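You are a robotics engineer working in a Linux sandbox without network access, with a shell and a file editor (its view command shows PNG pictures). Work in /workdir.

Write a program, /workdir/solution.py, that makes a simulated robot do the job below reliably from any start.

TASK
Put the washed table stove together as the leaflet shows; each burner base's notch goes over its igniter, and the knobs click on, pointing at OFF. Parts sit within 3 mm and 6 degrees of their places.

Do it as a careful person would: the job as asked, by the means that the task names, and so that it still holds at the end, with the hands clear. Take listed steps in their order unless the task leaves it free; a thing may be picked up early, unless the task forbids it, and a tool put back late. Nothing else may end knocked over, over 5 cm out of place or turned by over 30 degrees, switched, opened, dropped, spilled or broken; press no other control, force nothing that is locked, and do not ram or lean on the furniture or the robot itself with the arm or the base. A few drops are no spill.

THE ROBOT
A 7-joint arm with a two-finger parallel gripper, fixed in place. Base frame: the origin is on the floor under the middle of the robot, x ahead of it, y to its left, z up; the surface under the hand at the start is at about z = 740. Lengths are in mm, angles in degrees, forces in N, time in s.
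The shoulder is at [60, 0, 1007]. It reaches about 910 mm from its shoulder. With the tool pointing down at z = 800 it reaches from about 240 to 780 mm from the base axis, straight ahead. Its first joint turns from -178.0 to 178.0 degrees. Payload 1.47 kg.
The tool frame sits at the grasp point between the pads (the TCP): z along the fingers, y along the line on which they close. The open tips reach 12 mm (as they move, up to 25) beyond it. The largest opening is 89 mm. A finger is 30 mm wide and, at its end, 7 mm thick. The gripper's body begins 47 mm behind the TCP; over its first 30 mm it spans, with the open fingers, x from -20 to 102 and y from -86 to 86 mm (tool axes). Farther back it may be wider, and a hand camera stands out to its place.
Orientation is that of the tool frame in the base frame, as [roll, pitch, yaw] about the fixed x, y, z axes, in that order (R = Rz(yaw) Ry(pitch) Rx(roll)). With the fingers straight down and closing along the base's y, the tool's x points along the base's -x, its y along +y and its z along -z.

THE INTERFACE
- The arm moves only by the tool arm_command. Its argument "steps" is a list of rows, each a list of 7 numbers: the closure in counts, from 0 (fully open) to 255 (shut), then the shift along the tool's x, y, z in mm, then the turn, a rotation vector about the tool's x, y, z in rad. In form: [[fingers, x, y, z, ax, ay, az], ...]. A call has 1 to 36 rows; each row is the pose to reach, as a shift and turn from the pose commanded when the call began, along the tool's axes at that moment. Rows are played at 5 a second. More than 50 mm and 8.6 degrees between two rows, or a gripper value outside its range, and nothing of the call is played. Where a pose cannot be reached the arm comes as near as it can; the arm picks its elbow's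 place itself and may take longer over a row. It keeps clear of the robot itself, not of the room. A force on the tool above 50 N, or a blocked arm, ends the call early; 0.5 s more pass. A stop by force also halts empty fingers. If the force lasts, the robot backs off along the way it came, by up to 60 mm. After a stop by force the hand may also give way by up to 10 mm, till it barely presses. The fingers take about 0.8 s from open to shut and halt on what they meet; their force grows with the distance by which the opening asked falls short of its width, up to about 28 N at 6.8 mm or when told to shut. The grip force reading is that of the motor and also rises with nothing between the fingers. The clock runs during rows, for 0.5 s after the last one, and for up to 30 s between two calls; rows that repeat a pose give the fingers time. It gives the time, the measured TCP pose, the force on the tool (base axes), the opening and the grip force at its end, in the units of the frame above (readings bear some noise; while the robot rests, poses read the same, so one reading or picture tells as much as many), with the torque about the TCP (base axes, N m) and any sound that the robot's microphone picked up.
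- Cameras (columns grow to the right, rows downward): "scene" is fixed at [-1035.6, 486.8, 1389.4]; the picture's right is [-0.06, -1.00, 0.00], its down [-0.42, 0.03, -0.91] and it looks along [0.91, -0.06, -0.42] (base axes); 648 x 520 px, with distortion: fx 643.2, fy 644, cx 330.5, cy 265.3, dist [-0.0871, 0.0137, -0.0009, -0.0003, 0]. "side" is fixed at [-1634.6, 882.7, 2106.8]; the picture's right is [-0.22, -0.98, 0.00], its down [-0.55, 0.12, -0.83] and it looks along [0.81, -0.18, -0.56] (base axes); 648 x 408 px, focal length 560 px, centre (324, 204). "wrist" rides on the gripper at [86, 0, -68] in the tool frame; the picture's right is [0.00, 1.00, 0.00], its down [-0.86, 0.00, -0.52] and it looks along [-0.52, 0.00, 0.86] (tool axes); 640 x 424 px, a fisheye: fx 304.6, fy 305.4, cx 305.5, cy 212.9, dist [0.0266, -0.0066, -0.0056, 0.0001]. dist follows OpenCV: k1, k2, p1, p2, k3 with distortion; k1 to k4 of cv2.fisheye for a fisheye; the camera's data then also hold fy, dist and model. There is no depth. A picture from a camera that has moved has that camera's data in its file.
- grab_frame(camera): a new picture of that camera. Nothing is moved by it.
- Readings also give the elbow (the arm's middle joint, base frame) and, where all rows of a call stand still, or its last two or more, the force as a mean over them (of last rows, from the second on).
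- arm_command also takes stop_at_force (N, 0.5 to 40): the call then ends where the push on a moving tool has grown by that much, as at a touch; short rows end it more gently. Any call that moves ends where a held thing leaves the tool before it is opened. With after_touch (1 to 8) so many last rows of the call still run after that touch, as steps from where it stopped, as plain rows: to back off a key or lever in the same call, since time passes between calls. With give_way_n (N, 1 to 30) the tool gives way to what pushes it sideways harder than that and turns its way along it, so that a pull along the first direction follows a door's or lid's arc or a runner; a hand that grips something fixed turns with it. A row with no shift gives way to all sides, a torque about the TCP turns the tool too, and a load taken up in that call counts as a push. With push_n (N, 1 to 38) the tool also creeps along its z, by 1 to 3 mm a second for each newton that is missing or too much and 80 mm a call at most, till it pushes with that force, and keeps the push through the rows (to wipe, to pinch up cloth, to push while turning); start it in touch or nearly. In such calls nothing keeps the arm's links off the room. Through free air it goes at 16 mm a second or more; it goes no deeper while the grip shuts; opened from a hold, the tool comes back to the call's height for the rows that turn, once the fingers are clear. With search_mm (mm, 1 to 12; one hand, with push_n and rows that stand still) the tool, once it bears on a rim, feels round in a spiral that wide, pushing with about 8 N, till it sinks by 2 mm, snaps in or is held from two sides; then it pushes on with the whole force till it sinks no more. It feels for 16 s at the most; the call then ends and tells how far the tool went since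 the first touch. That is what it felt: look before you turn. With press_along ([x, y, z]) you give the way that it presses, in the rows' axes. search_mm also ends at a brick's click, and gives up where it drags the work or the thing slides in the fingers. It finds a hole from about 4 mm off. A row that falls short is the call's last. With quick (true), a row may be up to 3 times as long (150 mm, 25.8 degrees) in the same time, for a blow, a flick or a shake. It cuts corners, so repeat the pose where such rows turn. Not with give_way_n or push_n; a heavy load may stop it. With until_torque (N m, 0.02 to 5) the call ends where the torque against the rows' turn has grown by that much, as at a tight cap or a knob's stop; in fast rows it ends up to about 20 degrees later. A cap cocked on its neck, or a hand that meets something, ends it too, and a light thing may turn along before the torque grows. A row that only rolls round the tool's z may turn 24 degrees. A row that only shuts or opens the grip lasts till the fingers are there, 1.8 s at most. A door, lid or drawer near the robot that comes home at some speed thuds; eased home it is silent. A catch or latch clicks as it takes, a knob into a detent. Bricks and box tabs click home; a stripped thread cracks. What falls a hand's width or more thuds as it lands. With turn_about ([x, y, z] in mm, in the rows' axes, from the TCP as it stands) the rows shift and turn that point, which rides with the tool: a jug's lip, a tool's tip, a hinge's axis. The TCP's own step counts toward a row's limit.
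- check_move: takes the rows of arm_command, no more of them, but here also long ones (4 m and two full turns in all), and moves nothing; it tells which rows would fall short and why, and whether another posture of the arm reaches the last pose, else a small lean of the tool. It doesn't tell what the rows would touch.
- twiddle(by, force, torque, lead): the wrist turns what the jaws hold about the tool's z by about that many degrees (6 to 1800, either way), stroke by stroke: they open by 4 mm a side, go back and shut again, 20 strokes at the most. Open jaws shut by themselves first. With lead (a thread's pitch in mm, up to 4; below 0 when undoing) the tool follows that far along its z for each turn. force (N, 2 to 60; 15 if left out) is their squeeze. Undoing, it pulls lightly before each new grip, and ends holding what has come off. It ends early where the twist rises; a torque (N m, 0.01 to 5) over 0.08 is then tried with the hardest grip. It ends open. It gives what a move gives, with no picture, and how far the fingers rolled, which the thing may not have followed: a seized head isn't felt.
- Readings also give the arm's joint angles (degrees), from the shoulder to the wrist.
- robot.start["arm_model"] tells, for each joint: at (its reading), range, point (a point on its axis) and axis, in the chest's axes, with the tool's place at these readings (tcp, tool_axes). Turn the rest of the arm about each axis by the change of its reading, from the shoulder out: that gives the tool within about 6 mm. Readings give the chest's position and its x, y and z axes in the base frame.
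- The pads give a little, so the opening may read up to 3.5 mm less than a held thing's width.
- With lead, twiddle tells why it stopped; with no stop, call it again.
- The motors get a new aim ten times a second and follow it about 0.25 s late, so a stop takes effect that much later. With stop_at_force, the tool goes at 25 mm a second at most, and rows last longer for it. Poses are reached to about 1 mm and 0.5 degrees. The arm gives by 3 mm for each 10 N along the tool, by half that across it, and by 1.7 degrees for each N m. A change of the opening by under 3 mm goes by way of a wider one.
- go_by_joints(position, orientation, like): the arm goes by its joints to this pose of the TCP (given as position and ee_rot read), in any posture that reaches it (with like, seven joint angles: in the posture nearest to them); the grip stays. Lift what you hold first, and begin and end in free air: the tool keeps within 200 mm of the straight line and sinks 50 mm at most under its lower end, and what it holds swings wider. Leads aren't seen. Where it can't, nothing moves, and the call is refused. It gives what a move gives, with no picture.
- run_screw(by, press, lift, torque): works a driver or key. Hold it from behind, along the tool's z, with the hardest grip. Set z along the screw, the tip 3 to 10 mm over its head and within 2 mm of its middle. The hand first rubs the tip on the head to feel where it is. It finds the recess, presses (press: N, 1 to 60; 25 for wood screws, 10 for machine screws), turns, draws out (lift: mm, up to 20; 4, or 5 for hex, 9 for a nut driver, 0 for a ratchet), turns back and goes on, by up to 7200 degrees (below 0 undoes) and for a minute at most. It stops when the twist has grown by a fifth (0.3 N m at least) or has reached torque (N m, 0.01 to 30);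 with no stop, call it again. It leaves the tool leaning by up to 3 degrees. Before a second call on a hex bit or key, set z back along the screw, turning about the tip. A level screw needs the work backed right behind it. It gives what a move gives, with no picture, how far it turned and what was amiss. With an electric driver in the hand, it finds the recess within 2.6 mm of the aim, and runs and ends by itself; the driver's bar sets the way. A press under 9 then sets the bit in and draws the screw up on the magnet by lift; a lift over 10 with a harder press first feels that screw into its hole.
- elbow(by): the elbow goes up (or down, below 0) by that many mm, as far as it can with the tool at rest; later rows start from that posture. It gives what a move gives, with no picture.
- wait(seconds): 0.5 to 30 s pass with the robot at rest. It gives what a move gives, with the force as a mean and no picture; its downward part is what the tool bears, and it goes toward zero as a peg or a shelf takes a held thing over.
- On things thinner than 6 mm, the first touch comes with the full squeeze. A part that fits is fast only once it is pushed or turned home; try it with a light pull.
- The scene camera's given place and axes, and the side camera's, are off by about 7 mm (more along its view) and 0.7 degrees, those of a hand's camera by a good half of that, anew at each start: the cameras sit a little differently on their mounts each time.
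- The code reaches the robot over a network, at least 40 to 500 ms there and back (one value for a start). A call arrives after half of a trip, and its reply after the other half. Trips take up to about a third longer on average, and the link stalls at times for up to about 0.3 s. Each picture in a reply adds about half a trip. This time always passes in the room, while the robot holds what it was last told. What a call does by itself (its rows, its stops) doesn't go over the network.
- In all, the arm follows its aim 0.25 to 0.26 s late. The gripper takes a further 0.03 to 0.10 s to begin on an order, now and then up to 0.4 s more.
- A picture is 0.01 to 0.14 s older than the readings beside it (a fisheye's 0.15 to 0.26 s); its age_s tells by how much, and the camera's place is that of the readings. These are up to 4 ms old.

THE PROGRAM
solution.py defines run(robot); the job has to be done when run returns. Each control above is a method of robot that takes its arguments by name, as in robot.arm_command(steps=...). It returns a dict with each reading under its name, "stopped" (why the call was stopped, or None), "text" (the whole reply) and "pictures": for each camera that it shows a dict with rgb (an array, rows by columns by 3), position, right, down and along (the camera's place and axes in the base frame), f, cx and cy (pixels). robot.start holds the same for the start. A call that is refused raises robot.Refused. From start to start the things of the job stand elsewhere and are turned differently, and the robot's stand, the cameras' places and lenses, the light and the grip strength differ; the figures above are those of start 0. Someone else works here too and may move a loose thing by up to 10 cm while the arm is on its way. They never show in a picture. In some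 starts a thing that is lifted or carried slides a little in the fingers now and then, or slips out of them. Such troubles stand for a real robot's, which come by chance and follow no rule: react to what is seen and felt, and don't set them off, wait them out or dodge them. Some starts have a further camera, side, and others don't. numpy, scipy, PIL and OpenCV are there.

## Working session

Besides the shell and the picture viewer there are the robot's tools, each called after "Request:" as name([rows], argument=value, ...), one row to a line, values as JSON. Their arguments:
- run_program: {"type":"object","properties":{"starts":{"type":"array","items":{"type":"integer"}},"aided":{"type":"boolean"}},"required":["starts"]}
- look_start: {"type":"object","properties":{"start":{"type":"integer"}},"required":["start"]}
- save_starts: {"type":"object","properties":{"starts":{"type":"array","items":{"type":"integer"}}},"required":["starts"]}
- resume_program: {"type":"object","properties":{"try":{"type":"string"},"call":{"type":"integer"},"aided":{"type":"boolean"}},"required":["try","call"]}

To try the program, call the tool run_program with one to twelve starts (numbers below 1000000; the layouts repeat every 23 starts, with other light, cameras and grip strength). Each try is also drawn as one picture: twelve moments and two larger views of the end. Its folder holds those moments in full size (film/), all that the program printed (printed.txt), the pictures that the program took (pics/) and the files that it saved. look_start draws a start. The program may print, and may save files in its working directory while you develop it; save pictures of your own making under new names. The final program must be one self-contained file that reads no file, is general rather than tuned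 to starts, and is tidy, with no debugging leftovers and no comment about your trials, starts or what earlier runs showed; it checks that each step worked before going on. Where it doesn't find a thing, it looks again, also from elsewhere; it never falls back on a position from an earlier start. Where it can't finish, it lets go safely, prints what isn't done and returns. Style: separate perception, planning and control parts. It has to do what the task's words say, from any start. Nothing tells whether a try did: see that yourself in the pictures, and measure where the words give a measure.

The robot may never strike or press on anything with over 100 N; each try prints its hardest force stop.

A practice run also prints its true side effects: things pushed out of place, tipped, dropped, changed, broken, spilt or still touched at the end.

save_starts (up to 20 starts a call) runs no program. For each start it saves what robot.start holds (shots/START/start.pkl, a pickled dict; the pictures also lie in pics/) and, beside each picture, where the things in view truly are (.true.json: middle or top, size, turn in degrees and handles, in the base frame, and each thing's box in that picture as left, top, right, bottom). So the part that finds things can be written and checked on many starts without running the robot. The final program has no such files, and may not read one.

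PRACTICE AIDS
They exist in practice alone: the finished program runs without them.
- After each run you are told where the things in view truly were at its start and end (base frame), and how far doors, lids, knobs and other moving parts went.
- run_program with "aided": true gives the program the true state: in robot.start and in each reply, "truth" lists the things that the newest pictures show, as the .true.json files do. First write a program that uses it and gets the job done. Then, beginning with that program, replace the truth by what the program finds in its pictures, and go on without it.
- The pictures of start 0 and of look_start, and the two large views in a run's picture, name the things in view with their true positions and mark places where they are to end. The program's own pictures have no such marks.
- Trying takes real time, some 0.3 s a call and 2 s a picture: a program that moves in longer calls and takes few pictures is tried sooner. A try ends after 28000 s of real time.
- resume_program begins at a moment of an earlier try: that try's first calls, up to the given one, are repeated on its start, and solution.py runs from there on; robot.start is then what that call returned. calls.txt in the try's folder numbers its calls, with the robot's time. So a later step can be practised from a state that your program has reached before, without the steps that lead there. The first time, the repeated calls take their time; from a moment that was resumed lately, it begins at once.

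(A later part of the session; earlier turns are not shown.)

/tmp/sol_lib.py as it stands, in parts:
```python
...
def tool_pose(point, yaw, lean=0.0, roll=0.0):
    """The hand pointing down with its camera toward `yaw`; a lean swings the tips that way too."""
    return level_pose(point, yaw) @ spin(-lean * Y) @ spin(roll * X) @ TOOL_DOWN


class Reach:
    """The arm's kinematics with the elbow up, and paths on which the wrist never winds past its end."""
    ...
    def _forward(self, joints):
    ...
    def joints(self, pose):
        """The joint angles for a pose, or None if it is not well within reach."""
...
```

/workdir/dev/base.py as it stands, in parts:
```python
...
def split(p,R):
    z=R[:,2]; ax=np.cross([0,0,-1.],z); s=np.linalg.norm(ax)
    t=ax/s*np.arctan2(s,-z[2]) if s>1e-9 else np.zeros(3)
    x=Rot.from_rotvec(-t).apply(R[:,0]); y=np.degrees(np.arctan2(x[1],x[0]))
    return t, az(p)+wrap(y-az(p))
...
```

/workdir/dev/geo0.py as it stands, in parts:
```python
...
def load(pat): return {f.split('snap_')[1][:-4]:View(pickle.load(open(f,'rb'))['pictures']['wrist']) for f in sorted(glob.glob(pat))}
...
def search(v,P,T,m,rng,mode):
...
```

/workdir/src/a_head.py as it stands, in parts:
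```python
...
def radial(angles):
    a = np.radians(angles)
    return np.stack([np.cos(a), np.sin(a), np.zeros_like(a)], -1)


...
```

Request:
run_program(starts=[24,3,4,6,7,8,9,10,12,13,16,19], aided=true)

```text
start 24: the program ran to its end; ended at 635 s after 286 calls; force stops 0; side effects: none; picture: runs/021_start24/film.png
truly, at the start (base frame, mm): table stove middle [367.0, 396.0, 783.0], turned -45.0 degrees; drip pan middle [-10.0, 564.0, 755.0], turned 48.0 degrees; large burner base middle [146.0, 536.0, 756.0], turned -69.0 degrees; large flame ring middle [205.0, 597.0, 754.0], turned -44.0 degrees; large burner cap middle [264.0, 657.0, 755.0], turned -44.0 degrees; wire grate middle [130.0, 722.0, 773.0], turned -44.0 degrees; drip pan middle [551.0, 13.0, 755.0], turned -120.0 degrees; small burner base middle [512.0, 166.0, 756.0], turned -20.0 degrees; small flame ring middle [600.0, 276.0, 754.0], turned 97.0 degrees; small burner cap middle [726.0, 345.0, 747.0], turned 45.0 degrees; wire grate middle [787.0, 148.0, 771.0], turned -71.0 degrees; gas knob middle [73.0, 472.0, 760.0], turned 142.0 degrees; gas knob middle [291.0, 230.0, 752.0], turned -74.0 degrees
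truly, at the end (base frame, mm): table stove middle [367.0, 396.0, 783.0], turned -45.0 degrees; drip pan middle [312.0, 478.0, 813.0], turned 19.0 degrees; large burner base middle [310.0, 478.0, 820.0], turned -42.0 degrees; large flame ring middle [311.0, 478.0, 829.0], turned -116.0 degrees; large burner cap middle [310.0, 478.0, 836.0], turned -56.0 degrees; wire grate middle [311.0, 478.0, 831.0], turned -45.0 degrees; drip pan middle [450.0, 339.0, 813.0], turned -90.0 degrees; small burner base middle [449.0, 339.0, 820.0], turned -45.0 degrees; small flame ring middle [449.0, 340.0, 829.0], turned 155.0 degrees; small burner cap middle [450.0, 341.0, 836.0], turned 30.0 degrees; wire grate middle [449.0, 339.0, 831.0], turned -45.0 degrees; gas knob middle [226.0, 393.0, 821.0], turned -45.0 degrees; gas knob middle [365.0, 255.0, 821.0], turned -48.0 degrees; table stove leaflet middle [593.0, 609.0, 873.0], turned -32.0 degrees; large burner board middle [109.0, 636.0, 744.0], turned -44.0 degrees; small burner board middle [612.0, 129.0, 744.0], turned -45.0 degrees
The stove is put together.

start 3: the program ran to its end; ended at 534 s after 275 calls; force stops 0; side effects: none; picture: runs/021_start3/film.png
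truly, at the start (base frame, mm): table stove middle [289.0, 461.0, 783.0], turned -44.0 degrees; drip pan middle [-91.0, 670.0, 755.0], turned -102.0 degrees; large burner base middle [78.0, 614.0, 756.0], turned -70.0 degrees; large flame ring middle [139.0, 675.0, 754.0], turned -45.0 degrees; large burner cap middle [198.0, 734.0, 755.0], turned -45.0 degrees; wire grate middle [64.0, 800.0, 773.0], turned -45.0 degrees; drip pan middle [506.0, 117.0, 755.0], turned -45.0 degrees; small burner base middle [445.0, 248.0, 756.0], turned -20.0 degrees; small flame ring middle [540.0, 279.0, 754.0], turned -73.0 degrees; small burner cap middle [611.0, 361.0, 755.0], turned 123.0 degrees; wire grate middle [677.0, 201.0, 773.0], turned -60.0 degrees; gas knob middle [-13.0, 553.0, 760.0], turned -136.0 degrees; gas knob middle [371.0, 198.0, 760.0], turned -142.0 degrees; small burner board middle [544.0, 212.0, 744.0], turned -45.0 degrees
truly, at the end (base frame, mm): table stove middle [289.0, 461.0, 783.0], turned -44.0 degrees; drip pan middle [232.0, 543.0, 813.0], turned -131.0 degrees; large burner base middle [232.0, 543.0, 820.0], turned -44.0 degrees; large flame ring middle [232.0, 543.0, 829.0], turned -90.0 degrees; large burner cap middle [232.0, 542.0, 836.0], turned -45.0 degrees; wire grate middle [233.0, 544.0, 831.0], turned -44.0 degrees; drip pan middle [372.0, 405.0, 813.0], turned 0.0 degrees; small burner base middle [372.0, 406.0, 820.0], turned -45.0 degrees; small flame ring middle [372.0, 406.0, 829.0], turned -27.0 degrees; small burner cap middle [372.0, 406.0, 836.0], turned 138.0 degrees; wire grate middle [373.0, 405.0, 831.0], turned 46.0 degrees; gas knob middle [148.0, 457.0, 821.0], turned -44.0 degrees; gas knob middle [288.0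, 320.0, 821.0], turned -44.0 degrees; table stove leaflet middle [540.0, 662.0, 873.0], turned -53.0 degrees; large burner board middle [42.0, 714.0, 744.0], turned -45.0 degrees; small burner board middle [544.0, 212.0, 744.0], turned -45.0 degrees
The stove is put together.

start 4: the program ran to its end; ended at 825 s after 326 calls; force stops 0; side effects: none; picture: runs/021_start4/film.png
truly, at the start (base frame, mm): table stove middle [539.0, 170.0, 783.0], turned -90.0 degrees; drip pan middle [441.0, 565.0, 755.0], turned -90.0 degrees; large burner base middle [490.0, 429.0, 756.0], turned -115.0 degrees; large flame ring middle [575.0, 429.0, 754.0], turned -90.0 degrees; large burner cap middle [659.0, 429.0, 755.0], turned -90.0 degrees; wire grate middle [611.0, 570.0, 773.0], turned -90.0 degrees; drip pan middle [391.0, -227.0, 755.0], turned 58.0 degrees; small burner base middle [512.0, -103.0, 756.0], turned 92.0 degrees; small flame ring middle [368.0, 79.0, 746.0], turned 73.0 degrees; small burner cap middle [659.0, -89.0, 755.0], turned -90.0 degrees; wire grate middle [684.0, -253.0, 772.0], turned 151.0 degrees; gas knob middle [376.0, 458.0, 760.0], turned -122.0 degrees; gas knob middle [360.0, -42.0, 752.0], turned -128.0 degrees; small burner board middle [535.0, -185.0, 744.0], turned -90.0 degrees
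truly, at the end (base frame, mm): table stove middle [539.0, 170.0, 783.0], turned -90.0 degrees; drip pan middle [558.0, 267.0, 813.0], turned -120.0 degrees; large burner base middle [557.0, 268.0, 820.0], turned -93.0 degrees; large flame ring middle [558.0, 268.0, 829.0], turned -135.0 degrees; large burner cap middle [558.0, 268.0, 836.0], turned -108.0 degrees; wire grate middle [557.0, 269.0, 831.0], turned 180.0 degrees; drip pan middle [558.0, 72.0, 813.0], turned 102.0 degrees; small burner base middle [558.0, 72.0, 820.0], turned -91.0 degrees; small flame ring middle [558.0, 72.0, 829.0], turned -93.0 degrees; small burner cap middle [558.0, 72.0, 836.0], turned -45.0 degrees; wire grate middle [559.0, 72.0, 831.0], turned -180.0 degrees; gas knob middle [438.0, 268.0, 821.0], turned -90.0 degrees; gas knob middle [438.0, 72.0, 821.0], turned -91.0 degrees; table stove leaflet middle [835.0, 120.0, 873.0], turned -84.0 degrees; large burner board middle [535.0, 525.0, 744.0], turned -90.0 degrees; small burner board middle [535.0, -185.0, 744.0], turned -90.0 degrees
Trouble with the right small burner base: it is not seated.
The stove is put together.

start 6: the program ran to its end; ended at 540 s after 281 calls; force stops 0; side effects: none; picture: runs/021_start6/film.png
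truly, at the start (base frame, mm): table stove middle [358.0, 383.0, 783.0], turned -44.0 degrees; drip pan middle [-11.0, 586.0, 755.0], turned 97.0 degrees; large burner base middle [149.0, 544.0, 756.0], turned -70.0 degrees; large flame ring middle [209.0, 604.0, 754.0], turned -45.0 degrees; large burner cap middle [269.0, 663.0, 755.0], turned -45.0 degrees; wire grate middle [135.0, 729.0, 773.0], turned -45.0 degrees; drip pan middle [574.0, 18.0, 755.0], turned 50.0 degrees; small burner base middle [513.0, 174.0, 756.0], turned -20.0 degrees; small flame ring middle [605.0, 208.0, 754.0], turned -9.0 degrees; small burner cap middle [644.0, 264.0, 755.0], turned 46.0 degrees; wire grate middle [770.0, 118.0, 772.0], turned -116.0 degrees; gas knob middle [59.0, 479.0, 760.0], turned 155.0 degrees; gas knob middle [457.0, 117.0, 760.0], turned -75.0 degrees; large burner board middle [113.0, 643.0, 744.0], turned -45.0 degrees
truly, at the end (base frame, mm): table stove middle [358.0, 383.0, 783.0], turned -44.0 degrees; drip pan middle [301.0, 465.0, 813.0], turned 68.0 degrees; large burner base middle [300.0, 465.0, 820.0], turned -44.0 degrees; large flame ring middle [301.0, 465.0, 829.0], turned -90.0 degrees; large burner cap middle [300.0, 466.0, 836.0], turned -44.0 degrees; wire grate middle [301.0, 465.0, 831.0], turned -44.0 degrees; drip pan middle [441.0, 328.0, 813.0], turned 81.0 degrees; small burner base middle [442.0, 328.0, 820.0], turned -44.0 degrees; small flame ring middle [442.0, 328.0, 829.0], turned 8.0 degrees; small burner cap middle [441.0, 328.0, 836.0], turned 62.0 degrees; wire grate middle [441.0, 328.0, 831.0], turned -134.0 degrees; gas knob middle [217.0, 379.0, 821.0], turned -44.0 degrees; gas knob middle [358.0, 242.0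, 821.0], turned -44.0 degrees; table stove leaflet middle [611.0, 587.0, 873.0], turned -39.0 degrees; small burner board middle [613.0, 138.0, 744.0], turned -45.0 degrees; large burner board middle [113.0, 643.0, 744.0], turned -45.0 degrees
The stove is put together.

start 7: the program ran to its end; ended at 533 s after 297 calls; force stops 0; side effects: none; picture: runs/021_start7/film.png
truly, at the start (base frame, mm): table stove middle [540.0, 170.0, 783.0], turned -90.0 degrees; drip pan middle [396.0, 594.0, 755.0], turned 1.0 degrees; large burner base middle [490.0, 429.0, 756.0], turned -115.0 degrees; large flame ring middle [575.0, 429.0, 754.0], turned -90.0 degrees; large burner cap middle [659.0, 429.0, 755.0], turned -90.0 degrees; wire grate middle [611.0, 570.0, 773.0], turned -90.0 degrees; drip pan middle [425.0, -246.0, 755.0], turned -173.0 degrees; small burner base middle [525.0, -86.0, 756.0], turned -156.0 degrees; small flame ring middle [348.0, 164.0, 746.0], turned -45.0 degrees; small burner cap middle [760.0, -135.0, 747.0], turned 51.0 degrees; wire grate middle [602.0, -315.0, 773.0], turned 18.0 degrees; gas knob middle [355.0, 429.0, 752.0], turned -31.0 degrees; gas knob middle [401.0, -133.0, 760.0], turned -16.0 degrees; large burner board middle [535.0, 525.0, 744.0], turned -90.0 degrees
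truly, at the end (base frame, mm): table stove middle [540.0, 170.0, 783.0], turned -90.0 degrees; drip pan middle [558.0, 269.0, 813.0], turned -29.0 degrees; large burner base middle [558.0, 268.0, 820.0], turned -90.0 degrees; large flame ring middle [559.0, 268.0, 829.0], turned -136.0 degrees; large burner cap middle [559.0, 268.0, 836.0], turned -105.0 degrees; wire grate middle [557.0, 268.0, 831.0], turned -90.0 degrees; drip pan middle [559.0, 72.0, 813.0], turned -129.0 degrees; small burner base middle [558.0, 72.0, 820.0], turned -90.0 degrees; small flame ring middle [558.0, 72.0, 829.0], turned -15.0 degrees; small burner cap middle [558.0, 72.0, 836.0], turned 156.0 degrees; wire grate middle [559.0, 72.0, 831.0], turned 90.0 degrees; gas knob middle [438.0, 268.0, 821.0], turned -90.0 degrees; gas knob middle [438.0, 72.0, 821.0], turned -90.0 degrees; table stove leaflet middle [849.0, 133.0, 873.0], turned -90.0 degrees; small burner board middle [525.0, -182.0, 744.0], turned -90.0 degrees; large burner board middle [535.0, 525.0, 744.0], turned -90.0 degrees
The stove is put together.

start 8: the program ran to its end; ended at 542 s after 298 calls; force stops 0; side effects: none; picture: runs/021_start8/film.png
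truly, at the start (base frame, mm): table stove middle [431.0, -403.0, 783.0], turned -135.0 degrees; drip pan middle [658.0, -1.0, 755.0], turned -12.0 degrees; large burner base middle [579.0, -184.0, 756.0], turned -160.0 degrees; large flame ring middle [399.0, -184.0, 746.0], turned 108.0 degrees; large burner cap middle [699.0, -304.0, 755.0], turned -135.0 degrees; wire grate middle [764.0, -170.0, 773.0], turned -135.0 degrees; drip pan middle [52.0, -613.0, 755.0], turned 8.0 degrees; small burner base middle [213.0, -551.0, 756.0], turned -110.0 degrees; small flame ring middle [273.0, -611.0, 754.0], turned -135.0 degrees; small burner cap middle [332.0, -670.0, 755.0], turned -135.0 degrees; wire grate middle [203.0, -825.0, 770.0], turned -6.0 degrees; gas knob middle [518.0, -88.0, 760.0], turned 65.0 degrees; gas knob middle [187.0, -489.0, 760.0], turned -133.0 degrees
truly, at the end (base frame, mm): table stove middle [431.0, -403.0, 783.0], turned -135.0 degrees; drip pan middle [375.0, -485.0, 813.0], turned -72.0 degrees; large burner base middle [513.0, -346.0, 820.0], turned -135.0 degrees; large flame ring middle [513.0, -347.0, 829.0], turned -57.0 degrees; large burner cap middle [514.0, -346.0, 836.0], turned -150.0 degrees; wire grate middle [513.0, -346.0, 831.0], turned -135.0 degrees; drip pan middle [513.0, -346.0, 813.0], turned 69.0 degrees; small burner base middle [375.0, -486.0, 820.0], turned -135.0 degrees; small flame ring middle [375.0, -485.0, 829.0], turned -75.0 degrees; small burner cap middle [375.0, -485.0, 836.0], turned -105.0 degrees; wire grate middle [375.0, -484.0, 831.0], turned -45.0 degrees; gas knob middle [429.0, -262.0, 821.0], turned -134.0 degrees; gas knob middle [290.0, -400.0, 821.0], turned -134.0 degrees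; table stove leaflet middle [654.0, -617.0, 873.0], turned -127.0 degrees; large burner board middle [679.0, -148.0, 744.0], turned -135.0 degrees; small burner board middle [177.0, -651.0, 744.0], turned -135.0 degrees
The stove is put together.

start 9: the program ran to its end; ended at 597 s after 300 calls; force stops 0; side effects: none; picture: runs/021_start9/film.png
truly, at the start (base frame, mm): table stove middle [367.0, 396.0, 783.0], turned -45.0 degrees; drip pan middle [-13.0, 570.0, 755.0], turned -17.0 degrees; large burner base middle [149.0, 544.0, 756.0], turned -70.0 degrees; large flame ring middle [209.0, 604.0, 754.0], turned -45.0 degrees; large burner cap middle [269.0, 663.0, 755.0], turned -45.0 degrees; wire grate middle [135.0, 729.0, 773.0], turned -45.0 degrees; drip pan middle [598.0, -37.0, 755.0], turned -73.0 degrees; small burner base middle [524.0, 196.0, 756.0], turned -20.0 degrees; small flame ring middle [706.0, 330.0, 746.0], turned -165.0 degrees; small burner cap middle [635.0, 297.0, 755.0], turned -45.0 degrees; wire grate middle [779.0, 158.0, 771.0], turned 168.0 degrees; gas knob middle [124.0, 392.0, 752.0], turned 75.0 degrees; gas knob middle [472.0, 93.0, 760.0], turned -16.0 degrees; small burner board middle [615.0, 141.0, 744.0], turned -45.0 degrees; table stove leaflet middle [572.0, 595.0, 873.0], turned -44.0 degrees
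truly, at the end (base frame, mm): table stove middle [367.0, 396.0, 783.0], turned -45.0 degrees; drip pan middle [311.0, 479.0, 813.0], turned -48.0 degrees; large burner base middle [311.0, 478.0, 820.0], turned -45.0 degrees; large flame ring middle [311.0, 478.0, 829.0], turned -90.0 degrees; large burner cap middle [311.0, 478.0, 836.0], turned -60.0 degrees; wire grate middle [312.0, 479.0, 831.0], turned -45.0 degrees; drip pan middle [450.0, 339.0, 813.0], turned -29.0 degrees; small burner base middle [450.0, 339.0, 820.0], turned -45.0 degrees; small flame ring middle [450.0, 339.0, 829.0], turned -165.0 degrees; small burner cap middle [450.0, 340.0, 836.0], turned -30.0 degrees; wire grate middle [450.0, 340.0, 831.0], turned 135.0 degrees; gas knob middle [226.0, 393.0, 821.0], turned -47.0 degrees; gas knob middle [365.0, 255.0, 821.0], turned -45.0 degrees; table stove leaflet middle [572.0, 595.0, 873.0], turned -44.0 degrees; small burner board middle [615.0, 141.0, 744.0], turned -45.0 degrees; large burner board middle [113.0, 643.0, 744.0], turned -45.0 degrees
Trouble with the right drip pan: it is not seated.
The stove is put together.

start 10: the program ran to its end; ended at 828 s after 407 calls; force stops 0; side effects: none; picture: runs/021_start10/film.png
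truly, at the start (base frame, mm): table stove middle [539.0, 20.0, 783.0], turned -90.0 degrees; drip pan middle [397.0, 432.0, 755.0], turned 91.0 degrees; large burner base middle [450.0, 284.0, 756.0], turned 65.0 degrees; large flame ring middle [575.0, 279.0, 754.0], turned -90.0 degrees; large burner cap middle [659.0, 279.0, 755.0], turned -90.0 degrees; wire grate middle [611.0, 420.0, 773.0], turned -90.0 degrees; drip pan middle [410.0, -367.0, 755.0], turned -35.0 degrees; small burner base middle [482.0, -240.0, 756.0], turned -139.0 degrees; small flame ring middle [360.0, -107.0, 746.0], turned -89.0 degrees; small burner cap middle [763.0, -236.0, 747.0], turned -147.0 degrees; wire grate middle [645.0, -473.0, 771.0], turned -129.0 degrees; gas knob middle [359.0, 217.0, 752.0], turned -106.0 degrees; gas knob middle [380.0, -238.0, 760.0], turned -137.0 degrees; small burner board middle [535.0, -335.0, 744.0], turned -90.0 degrees
truly, at the end (base frame, mm): table stove middle [539.0, 20.0, 783.0], turned -90.0 degrees; drip pan middle [559.0, 118.0, 813.0], turned 43.0 degrees; large burner base middle [557.0, 119.0, 820.0], turned -92.0 degrees; large flame ring middle [558.0, 118.0, 829.0], turned -154.0 degrees; large burner cap middle [558.0, 118.0, 836.0], turned -105.0 degrees; wire grate middle [611.0, 421.0, 773.0], turned -90.0 degrees; drip pan middle [557.0, -78.0, 813.0], turned 11.0 degrees; small burner base middle [558.0, -77.0, 820.0], turned -90.0 degrees; small flame ring middle [557.0, -77.0, 829.0], turned 77.0 degrees; small burner cap middle [557.0, -78.0, 836.0], turned -27.0 degrees; wire grate middle [645.0, -473.0, 771.0], turned -129.0 degrees; gas knob middle [359.0, 217.0, 752.0], turned -106.0 degrees; gas knob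 middle [380.0, -238.0, 760.0], turned -137.0 degrees; table stove leaflet middle [821.0, 26.0, 873.0], turned -87.0 degrees; large burner board middle [535.0, 375.0, 744.0], turned -90.0 degrees; small burner board middle [535.0, -335.0, 744.0], turned -90.0 degrees
Trouble with the left drip pan: the arm was stopped in row 9: the held thing left the tool; the commanded pose is now the measured one.
Trouble with the right small flame ring: the arm was stopped in row 3: the held thing left the tool; the commanded pose is now the measured one.
Trouble with the left wire grate: the arm fell short of its aim.
Trouble with the left wire grate: the arm fell short of its aim.
Trouble with the left wire grate: the arm fell short of its aim.
Trouble with the left wire grate: the arm fell short of its aim.
Trouble with the left wire grate: the arm fell short of its aim.
Trouble with the left wire grate: the arm fell short of its aim.
Trouble with the left wire grate: the arm fell short of its aim.
Trouble with the left wire grate: the arm fell short of its aim.
Trouble with the left wire grate: the arm fell short of its aim.
Trouble with the left wire grate: the arm fell short of its aim.
Giving up: the left wire grate could not be put in place.
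Not done: the left wire grate, the right wire grate, the left gas knob, the right gas knob.

start 12: the program ran to its end; ended at 547 s after 293 calls; force stops 0; side effects: none; picture: runs/021_start12/film.png
truly, at the start (base frame, mm): table stove middle [346.0, 383.0, 783.0], turned -44.0 degrees; drip pan middle [-5.0, 593.0, 755.0], turned 82.0 degrees; large burner base middle [121.0, 537.0, 756.0], turned -47.0 degrees; large flame ring middle [209.0, 604.0, 754.0], turned -45.0 degrees; large burner cap middle [269.0, 663.0, 755.0], turned -45.0 degrees; wire grate middle [135.0, 729.0, 773.0], turned -45.0 degrees; drip pan middle [615.0, 1.0, 755.0], turned -82.0 degrees; small burner base middle [520.0, 101.0, 756.0], turned -17.0 degrees; small flame ring middle [595.0, 240.0, 754.0], turned 167.0 degrees; small burner cap middle [635.0, 297.0, 755.0], turned -45.0 degrees; wire grate middle [756.0, 163.0, 772.0], turned -66.0 degrees; gas knob middle [93.0, 465.0, 760.0], turned 139.0 degrees; gas knob middle [428.0, 104.0, 760.0], turned 169.0 degrees
truly, at the end (base frame, mm): table stove middle [346.0, 383.0, 783.0], turned -44.0 degrees; drip pan middle [289.0, 465.0, 813.0], turned 53.0 degrees; large burner base middle [288.0, 464.0, 820.0], turned -44.0 degrees; large flame ring middle [289.0, 465.0, 829.0], turned -104.0 degrees; large burner cap middle [289.0, 465.0, 836.0], turned -44.0 degrees; wire grate middle [289.0, 464.0, 831.0], turned -44.0 degrees; drip pan middle [429.0, 328.0, 813.0], turned -52.0 degrees; small burner base middle [429.0, 328.0, 820.0], turned -44.0 degrees; small flame ring middle [429.0, 328.0, 829.0], turned -177.0 degrees; small burner cap middle [429.0, 328.0, 836.0], turned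 -29.0 degrees; wire grate middle [430.0, 329.0, 831.0], turned -44.0 degrees; gas knob middle [205.0, 378.0, 821.0], turned -43.0 degrees; gas knob middle [346.0, 242.0, 821.0], turned -44.0 degrees; table stove leaflet middle [617.0, 589.0, 873.0], turned -39.0 degrees; large burner board middle [113.0, 643.0, 744.0], turned -45.0 degrees; small burner board middle [615.0, 141.0, 744.0], turned -45.0 degrees
The stove is put together.

start 13: the program ran to its end; ended at 557 s after 278 calls; force stops 0; side effects: none; picture: runs/021_start13/film.png
truly, at the start (base frame, mm): table stove middle [539.0, 120.0, 783.0], turned -90.0 degrees; drip pan middle [441.0, 515.0, 755.0], turned -90.0 degrees; large burner base middle [490.0, 379.0, 756.0], turned -115.0 degrees; large flame ring middle [575.0, 379.0, 754.0], turned -90.0 degrees; large burner cap middle [659.0, 379.0, 755.0], turned -90.0 degrees; wire grate middle [611.0, 520.0, 773.0], turned -90.0 degrees; drip pan middle [522.0, -353.0, 755.0], turned 86.0 degrees; small burner base middle [522.0, -146.0, 756.0], turned -19.0 degrees; small flame ring middle [408.0, -172.0, 754.0], turned -174.0 degrees; small burner cap middle [659.0, -139.0, 755.0], turned -90.0 degrees; wire grate middle [702.0, -278.0, 772.0], turned 65.0 degrees; gas knob middle [354.0, 374.0, 752.0], turned -154.0 degrees; gas knob middle [372.0, -31.0, 752.0], turned -170.0 degrees; small burner board middle [535.0, -235.0, 744.0], turned -90.0 degrees; table stove leaflet middle [848.0, 99.0, 873.0], turned -81.0 degrees
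truly, at the end (base frame, mm): table stove middle [539.0, 120.0, 783.0], turned -90.0 degrees; drip pan middle [557.0, 218.0, 813.0], turned -123.0 degrees; large burner base middle [557.0, 219.0, 820.0], turned -90.0 degrees; large flame ring middle [558.0, 218.0, 829.0], turned -135.0 degrees; large burner cap middle [557.0, 218.0, 836.0], turned -89.0 degrees; wire grate middle [557.0, 218.0, 831.0], turned -90.0 degrees; drip pan middle [558.0, 23.0, 813.0], turned 131.0 degrees; small burner base middle [558.0, 23.0, 820.0], turned -91.0 degrees; small flame ring middle [558.0, 23.0, 829.0], turned -143.0 degrees; small burner cap middle [558.0, 23.0, 836.0], turned -45.0 degrees; wire grate middle [559.0, 23.0, 831.0], turned 90.0 degrees; gas knob middle [438.0, 218.0, 821.0], turned -90.0 degrees; gas knob middle [438.0, 22.0, 821.0], turned -91.0 degrees; table stove leaflet middle [848.0, 99.0, 873.0], turned -81.0 degrees; large burner board middle [535.0, 475.0, 744.0], turned -90.0 degrees; small burner board middle [535.0, -235.0, 744.0], turned -90.0 degrees
The stove is put together.

start 16: the program ran to its end; ended at 495 s after 275 calls; force stops 0; side effects: none; picture: runs/021_start16/film.png
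truly, at the start (base frame, mm): table stove middle [297.0, 396.0, 783.0], turned -45.0 degrees; drip pan middle [-52.0, 605.0, 755.0], turned -45.0 degrees; large burner base middle [99.0, 548.0, 756.0], turned 45.0 degrees; large flame ring middle [139.0, 604.0, 754.0], turned -45.0 degrees; large burner cap middle [198.0, 663.0, 755.0], turned -45.0 degrees; wire grate middle [64.0, 729.0, 773.0], turned -45.0 degrees; drip pan middle [558.0, -2.0, 755.0], turned -167.0 degrees; small burner base middle [445.0, 177.0, 756.0], turned -20.0 degrees; small flame ring middle [505.0, 238.0, 754.0], turned -45.0 degrees; small burner cap middle [564.0, 297.0, 755.0], turned -45.0 degrees; wire grate middle [696.0, 234.0, 772.0], turned 155.0 degrees; gas knob middle [-4.0, 511.0, 760.0], turned 105.0 degrees; gas knob middle [479.0, 118.0, 760.0], turned -140.0 degrees; small burner board middle [544.0, 141.0, 744.0], turned -45.0 degrees
truly, at the end (base frame, mm): table stove middle [297.0, 396.0, 783.0], turned -45.0 degrees; drip pan middle [240.0, 479.0, 813.0], turned -75.0 degrees; large burner base middle [241.0, 478.0, 820.0], turned -44.0 degrees; large flame ring middle [241.0, 478.0, 829.0], turned -90.0 degrees; large burner cap middle [241.0, 478.0, 836.0], turned -60.0 degrees; wire grate middle [240.0, 479.0, 831.0], turned -45.0 degrees; drip pan middle [380.0, 340.0, 813.0], turned -121.0 degrees; small burner base middle [379.0, 339.0, 820.0], turned -45.0 degrees; small flame ring middle [378.0, 339.0, 829.0], turned 23.0 degrees; small burner cap middle [378.0, 339.0, 836.0], turned -13.0 degrees; wire grate middle [379.0, 340.0, 831.0], turned -135.0 degrees; gas knob middle [156.0, 393.0, 821.0], turned -45.0 degrees; gas knob middle [294.0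, 255.0, 821.0], turned -45.0 degrees; table stove leaflet middle [549.0, 565.0, 873.0], turned -37.0 degrees; small burner board middle [544.0, 141.0, 744.0], turned -45.0 degrees; large burner board middle [42.0, 643.0, 744.0], turned -45.0 degrees
The stove is put together.

start 19: the program ran to its end; ended at 644 s after 316 calls; force stops 0; side effects: none; picture: runs/021_start19/film.png
truly, at the start (base frame, mm): table stove middle [297.0, 396.0, 783.0], turned -45.0 degrees; drip pan middle [-93.0, 650.0, 755.0], turned -4.0 degrees; large burner base middle [89.0, 557.0, 756.0], turned -70.0 degrees; large flame ring middle [149.0, 617.0, 754.0], turned -45.0 degrees; large burner cap middle [209.0, 677.0, 755.0], turned -45.0 degrees; wire grate middle [75.0, 742.0, 773.0], turned -45.0 degrees; drip pan middle [513.0, 18.0, 755.0], turned -77.0 degrees; small burner base middle [438.0, 185.0, 756.0], turned -156.0 degrees; small flame ring middle [642.0, 364.0, 746.0], turned 31.0 degrees; small burner cap middle [564.0, 297.0, 755.0], turned -45.0 degrees; wire grate middle [717.0, 178.0, 770.0], turned 10.0 degrees; gas knob middle [-16.0, 449.0, 752.0], turned -65.0 degrees; gas knob middle [393.0, 82.0, 760.0], turned 83.0 degrees; small burner board middle [544.0, 141.0, 744.0], turned -45.0 degrees; table stove leaflet middle [513.0, 614.0, 873.0], turned -40.0 degrees
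truly, at the end (base frame, mm): table stove middle [297.0, 396.0, 783.0], turned -45.0 degrees; drip pan middle [240.0, 479.0, 813.0], turned -33.0 degrees; large burner base middle [240.0, 478.0, 820.0], turned -45.0 degrees; large flame ring middle [240.0, 478.0, 829.0], turned -90.0 degrees; large burner cap middle [240.0, 478.0, 836.0], turned -30.0 degrees; wire grate middle [241.0, 477.0, 831.0], turned -45.0 degrees; drip pan middle [380.0, 340.0, 813.0], turned -32.0 degrees; small burner base middle [379.0, 340.0, 820.0], turned -45.0 degrees; small flame ring middle [380.0, 341.0, 829.0], turned 117.0 degrees; small burner cap middle [380.0, 340.0, 836.0], turned -15.0 degrees; wire grate middle [379.0, 339.0, 831.0], turned 45.0 degrees; gas knob middle [294.0, 255.0, 821.0], turned -45.0 degrees; gas knob middle [156.0, 393.0, 821.0], turned -45.0 degrees; table stove leaflet middle [513.0, 614.0, 873.0], turned -40.0 degrees; large burner board middle [53.0, 657.0, 744.0], turned -45.0 degrees; small burner board middle [544.0, 141.0, 744.0], turned -45.0 degrees
Trouble with the left drip pan: it has slipped out.
Trouble with the left wire grate: the arm was stopped in row 9: the held thing left the tool; the commanded pose is now the measured one.
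The stove is put together.
```

```bash
cd /workdir; for s in 24 3 4 6 7 8 9 12 13 16 19; do echo "--- $s"; grep -E "TROUB|lost|gone|round|EVERY|NOVIEW|check False|elbow" runs/021_start$s/log.txt | cut -c1-150; done; echo; grep -A14 -m1 "== wire grate 0" runs/021_start10/log.txt | cut -c1-200; n=$(grep -m1 "fell short" runs/021_start10/log.txt | cut -d' ' -f1); grep -E "^$n " runs/021_start10/texts.txt | cut -c1-700 | head -8
```

```text
--- 24
v6  elbow -54.40
v18  elbow -52.70
v19  elbow -57.80
v75  elbow 77.40
v76  elbow 45.90
--- 3
v6  elbow -46.40
v48  elbow 42.70
v50  elbow 40.60
v76  elbow 59.70
v88  elbow 42.30
v89  elbow 42.80
--- 4
v6  elbow -43.80
v26  elbow 45.40
v39  check False [0.40 0.01 7.0] 12.22 4.76 0.94 err(-0.4 0.8 -0.6 y-1 t12.2/14)
v40  check False [0.79 0.44 7.4] 14.50 4.85 0.93 err(-0.6 0.6 -0.3 y-1 t14.5/14)
v41  TROUBLE it is not seated
v91  elbow -84.40
--- 6
v6  elbow -53.50
v7  elbow -41.40
v18  elbow -45.30
v19  elbow -51.30
v58  elbow -42.40
v60  elbow -41.20
v67  elbow -40.30
v78  elbow 42.50
--- 7
v6  elbow -56.10
v26  elbow 47.90
v42  elbow 42.70
v43  elbow 69.20
v45  elbow 47.50
v74  elbow 117.40
v75  elbow 164.80
v77  elbow 131.00
v79  elbow 131.90
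v80  elbow 91.70
v81  elbow 101.70
v83  elbow 148.90
v85  elbow 153.60
v86  elbow 134.70
v87  elbow 143.70
v88  elbow 151.70
v89  elbow 147.30
v90  elbow 150.40
v91  elbow 126.90
v92  elbow 136.80
v93  elbow 155.60
v94  elbow 83.40
v95  elbow 123.90
--- 8
v6  elbow -55.20
v34  elbow -47.70
v47  elbow -48.00
v73  elbow -50.50
v75  elbow -40.90
v82  elbow -104.90
v83  elbow -149.70
v85  elbow -139.10
v87  elbow -130.90
v88  elbow -132.70
v89  elbow -126.10
v90  elbow -129.80
v91  elbow -149.90
v92  elbow -145.50
v93  elbow -148.70
v94  elbow -145.20
v95  elbow -149.20
v96  elbow -150.10
v97  elbow -137.20
--- 9
v6  elbow -60.60
v24  check False [-0.99 -1.9 3.0] 3.53 -0.00 0.79 err(1.2 0.1 -0.0 y0 t3.5/3)
v25  check False [-1.0 -1.9 3.0] 3.46 -0.00 0.79 err(1.2 0.1 -0.0 y0 t3.5/3)
v26  TROUBLE it is not seated
v34  elbow 57.60
v87  elbow -47.30
v101  elbow -47.90
--- 12
v6  elbow -57.20
v18  elbow -51.50
v19  elbow -49.40
v26  elbow 40.40
v64  elbow 46.70
v66  elbow 43.10
v74  elbow 62.80
v75  elbow 70.40
v80  elbow -46.70
v81  elbow -92.20
v83  elbow -116.90
v85  elbow -130.70
v86  elbow -104.20
v87  elbow -105.30
v88  elbow -60.60
v89  elbow -55.40
v90  elbow -51.20
v94  elbow -73.80
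v95  elbow -48.30
--- 13
v6  elbow -48.70
v26  elbow 49.10
v38  elbow 40.10
v43  elbow -62.00
v75  elbow 40.20
v94  elbow -46.60
--- 16
v6  elbow -40.60
v26  elbow 54.10
v31  elbow -47.20
v44  elbow -40.40
--- 19
v6  elbow -47.50
v14  TROUBLE it has slipped out
v14  lost at [-453.2 -115.5 -25.7] from [-454.8 -114.2 -58.0]
v29  elbow 40.40
v40  elbow 41.60
v55  elbow 43.00
v64  elbow 41.50
v67  TROUBLE the arm was stopped in row 9: the held thing left the tool; the commanded pose is now the measured one
v67  lost at [-214.0 26.9 74.0] from [-401.7 69.8 -58.0]
v69  gone err(70.2 -47.3 -4.0 y-14 t0.0/0)
v70  round [('wire grate', np.float64(0.89), 'err(-0.9 -0.3 -0.3 y-1 t0.1/0)')]
v89  elbow 46.90

v70 == wire grate 0 500.70 13
v70  elbow -122.20
v71  first err(0.4 0.9 -0.0 y-0 t0.1/0) 0.94
v71  elbow -105.20
v72  second err(0.3 0.7 -0.2 y-0 t0.0/0) 0.91 1.00 z 8.00 cost 0.00 16 wind 8.23
v72  shut 6.90 [0.28 -1.2 0.34] [0.12 -0.05 0.40]
v73  closed rel(-0.03 -0.88 0.24 | 0.1 -0.2 0.2 s0.89 v0.63)
v73  TROUBLE the arm fell short of its aim
v73 == wire grate 0 534.60 13
v73  elbow -91.10
v74  first err(0.1 1.0 -0.5 y-0 t0.1/0) 0.94
v74  elbow -106.00
v75  second err(0.3 1.0 -0.2 y-0 t0.0/0) 0.91 1.00 z 7.98 cost 0.00 16 wind 8.09
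v75  shut 6.80 [0.72 0.93 0.51] [-0.29 -0.04 0.35]
v76  closed rel(0.11 0.93 0.17 | 0.1 -0.1 -0.1 s0.90 v0.63)
v73 rows 3 {} | time_s: 520.3 | position: [574.5, 383.2, 818.4] | ee_rot: [179.9, 0.3, 44.9] | wrist_force: [0.2, 0.1, -2.6] | torque: [-0.12, 0.07, -0.03] | grip_width: 6.9 | grasp_force: 28.1 | joint angles: [175.6, -69.7, -106.5, 76.0, -66.0, 80.3, 21.6]
v73 rows 14 {} | time_s: 522.1 | position: [575.4, 382.6, 898.5] | ee_rot: [-179.8, -0.1, 45.0] | wrist_force: [-0.2, 0.3, -1.5] | torque: [-0.12, 0.12, 0.0] | grip_width: 6.9 | grasp_force: 27.6 | joint angles: [175.3, -71.1, -92.9, 71.0, -71.0, 93.3, 21.4] | out of reach, approached as far as the arm can: row 3 (row 3: joint 1 at its end (1 is at the shoulder); short by 32.0 mm and 0.0 degrees)
v73 rows 3 {} | time_s: 523.4 | position: [575.4, 382.5, 898.7] | ee_rot: [-179.8, -0.1, 45.0] | wrist_force: [-0.3, 0.7, -3.0] | mean force: [-0.07, -0.31, -2.71] | torque: [-0.07, 0.13, -0.01] | grip_width: 6.6 | grasp_force: 27.9 | joint angles: [175.3, -71.0, -92.9, 71.0, -71.0, 93.2, 21.4]
v73 rows 34 {'stop_at_force': 4} | time_s: 531.0 | position: [573.2, 383.2, 798.2] | ee_rot: [179.7, -0.2, 44.9] | wrist_force: [-0.6, -0.5, -1.8] | torque: [-0.11, 0.13, -0.01] | grip_width: 7.0 | grasp_force: 27.7 | joint angles: [173.6, -77.6, -99.2, 77.3, -76.2, 84.0, 24.2] | stopped in row 34: the force on the tool changed by as much as was asked; the commanded pose now lies on the row's line, as far along as the tool got
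v73 rows 3 {} | time_s: 532.5 | position: [573.2, 383.1, 798.2] | ee_rot: [179.7, -0.2, 44.9] | wrist_force: [-0.2, -0.2, 0.2] | mean force: [0.06, -0.01, -0.32] | torque: [-0.02, 0.01, 0.0] | grip_width: 23.0 | grasp_force: 0.1 | joint angles: [173.6, -77.6, -99.2, 77.3, -76.2, 84.0, 24.2]
v73 rows 7 {} | time_s: 534.6 | position: [573.9, 383.5, 838.4] | ee_rot: [179.7, -0.2, 44.9] | wrist_force: [-0.4, 0.9, 0.4] | mean force: [0.3, -0.22, 0.03] | torque: [0.03, 0.01, 0.0] | grip_width: 23.0 | grasp_force: 0.1 | joint angles: [174.0, -74.5, -97.1, 75.6, -73.6, 87.2, 23.3]
v73 rows 5 {} | time_s: 536.5 | position: [564.1, 383.4, 897.6] | ee_rot: [179.8, -19.9, 37.6] | wrist_force: [0.4, 0.1, 0.6] | mean force: [-0.21, 0.15, 0.34] | torque: [0.0, 0.02, 0.0] | grip_width: 88.3 | grasp_force: 0.1 | joint angles: [157.5, -69.1, -91.1, 99.8, -82.8, 70.3, 41.5]
```

```bash
cd /workdir; python3 - <<'E'
import re,pickle,numpy as np
for run,lo,hi in (('021_start10',58,72),('021_start7',70,80),('021_start8',78,86)):
    print(run); last=None
    for l in open(f'runs/{run}/texts.txt'):
        n=int(l.split()[0][1:])
        if lo<=n<=hi:
            q=eval(re.search(r'joint angles: (\[.*?\])',l)[1]); p=eval(re.search(r'position: (\[.*?\])',l)[1]); r=eval(re.search(r'ee_rot: (\[.*?\])',l)[1])
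            if last is None or abs(q[2]-last[2])>15: print(n,l.split()[2],np.round(p),np.round(r),np.round(q)); last=q
S=pickle.load(open('shots/10/start.pkl','rb')); m=S['arm_model']; print({k:np.round(v,1).tolist() for k,v in m.items()})
E
grep -n -i "elbow" runs/021_start10/calls.txt | tail -5 | cut -c1-300
```

```text
021_start10
58 15 [608. 298. 814.] [-180.  -20.  -20.] [ 168.  -50. -123.   98.  -71.   59.   94.]
64 14 [ 704. -267.  790.] [180. -30.  26.] [ 128.  -52. -147.   87.    1.   30.  -62.]
67 24 [559. -77. 880.] [-179.   20.  -10.] [ 129.  -41. -124.   91.  -28.   86.   21.]
68 2 [559. -77. 868.] [-179.   19.   -9.] [ 142.  -32. -145.   95.  -16.   78.   12.]
70 13 [565. 385. 896.] [180. -20.  37.] [ 169.  -38. -122.  103.  -49.   42.   31.]
71 5 [574. 383. 838.] [180.   0.  45.] [ 175.  -68. -105.   76.  -65.   82.   22.]
021_start7
70 3 [ 557. -296.  827.] [-176.    2.  -26.] [-37.  31.   6.  98.   1.  54.  -7.]
71 17 [521.  37. 883.] [-180.    0.   45.] [-18.   5.  23. 126.  -3.  50. -38.]
74 13 [296. 419. 800.] [180. -20.  11.] [-49. -31. 117. 136.  27.  22.  40.]
75 9 [357. 426. 818.] [-180.   -0.   59.] [-111.  -21.  165.  116.    9.   43.  -10.]
77 12 [437. 267. 869.] [180.  -0.   0.] [-96.  -9. 131. 127.   9.  48.  28.]
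80 16 [ 376. -189.  808.] [180. -20.  68.] [-129.   83.   92.  139.  -67.   76.  -61.]
021_start8
78 3 [518. -88. 799.] [180.  -0.  74.] [  2.  15. -13. 129.   6.  36. -89.]
79 23 [ 447. -229.  859.] [180.  -0. -86.] [ -0.   6. -30. 130.   4.  45.  53.]
82 12 [ 136. -459.  811.] [-180.  -20.  -30.] [  16.  -43. -105.  136.  -50.   30.  -24.]
83 18 [ 188. -489.  825.] [-180.   -0. -133.] [  76.  -20. -150.  119.  -15.   44.   68.]
375:375 762.9 s elbow
378:378 769.3 s elbow
391:391 794.2 s elbow
394:394 800.7 s elbow
407:407 827.5 s elbowTraceback (most recent call last):
  File "<stdin>", line 9, in <module>
    return _wrapfunc(a, 'round', decimals=decimals, out=out)
    return _wrapit(obj, method, *args, **kwds)
    result = getattr(arr, method)(*args, **kwds)
numpy._core._exceptions._UFuncOutputCastingError: Cannot cast ufunc 'multiply' output from dtype('float64') to dtype('bool') with casting rule 'same_kind'
```

```bash
cd /workdir/dev; cat > t18.py <<'E'
from lib import *
S=pickle.load(open('/workdir/shots/10/start.pkl','rb')); R=Reach(S); print(S['arm_model']['range'])
for z in (1050,1100,1150):
  for r in (350,400,450,500):
    p=tool_pose(R.shoulder*(1,1,0)+r*radial(20)+z*Z,20,0); q=R.joints(p)
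    if q is None: print(z,r,None); continue
    m=q.copy(); m[0]-=170; m[2]+=170; m[1]*=-1
    dev=[R._forward(m+(q-m)*t)[0][:3,3]-p[:3,3] for t in np.linspace(0,1,11)]
    print(z,r,q.round(),'mirror path: max off %.0f, dz %.0f'%(np.linalg.norm(dev,axis=1).max(),min(d[2] for d in dev)))
E
python3 t18.py; grep -h -A3 -m1 "" ../runs/021_start10/calls.txt
```

```text
[[-175.0, 175.0], [-116.0, 118.0], [-175.0, 175.0], [-3.0, 181.0], [-175.0, 175.0], [-95.0, 178.0], [-175.0, 175.0]]
1050 350 [ 20. -25.   0. 128.  -0.  78.  -0.] mirror path: max off 154, dz -153
1050 400 [ 20. -15.   0. 119.  -0.  76.  -0.] mirror path: max off 108, dz -108
1050 450 [ 20.  -6.   0. 110.  -0.  76.  -0.] mirror path: max off 47, dz -47
1050 500 [20.  4.  0. 99. -0. 77. -0.] mirror path: max off 34, dz -0
1100 350 [ 20. -24.   0. 119.  -0.  86.  -0.] mirror path: max off 154, dz -154
1100 400 [ 20. -15.   0. 111.  -0.  84.  -0.] mirror path: max off 107, dz -106
1100 450 [ 20.  -5.   0. 101.  -0.  84.  -0.] mirror path: max off 42, dz -42
1100 500 [20.  5.  0. 89. -0. 86. -0.] mirror path: max off 42, dz -0
1150 350 [ 20. -22.   0. 109.  -0.  93.  -0.] mirror path: max off 148, dz -145
1150 400 [ 20. -13.   0. 101.  -0.  92.  -0.] mirror path: max off 97, dz -94
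1150 450 [20. -3.  0. 90. -0. 93. -0.] mirror path: max off 27, dz -26
1150 500 [20.  7.  0. 78. -0. 95. -0.] mirror path: max off 65, dz -0
1 1.1 s arm_command
2 5.0 s go_by_joints
3 5.2 s grab_frame
4 7.9 s arm_command
```

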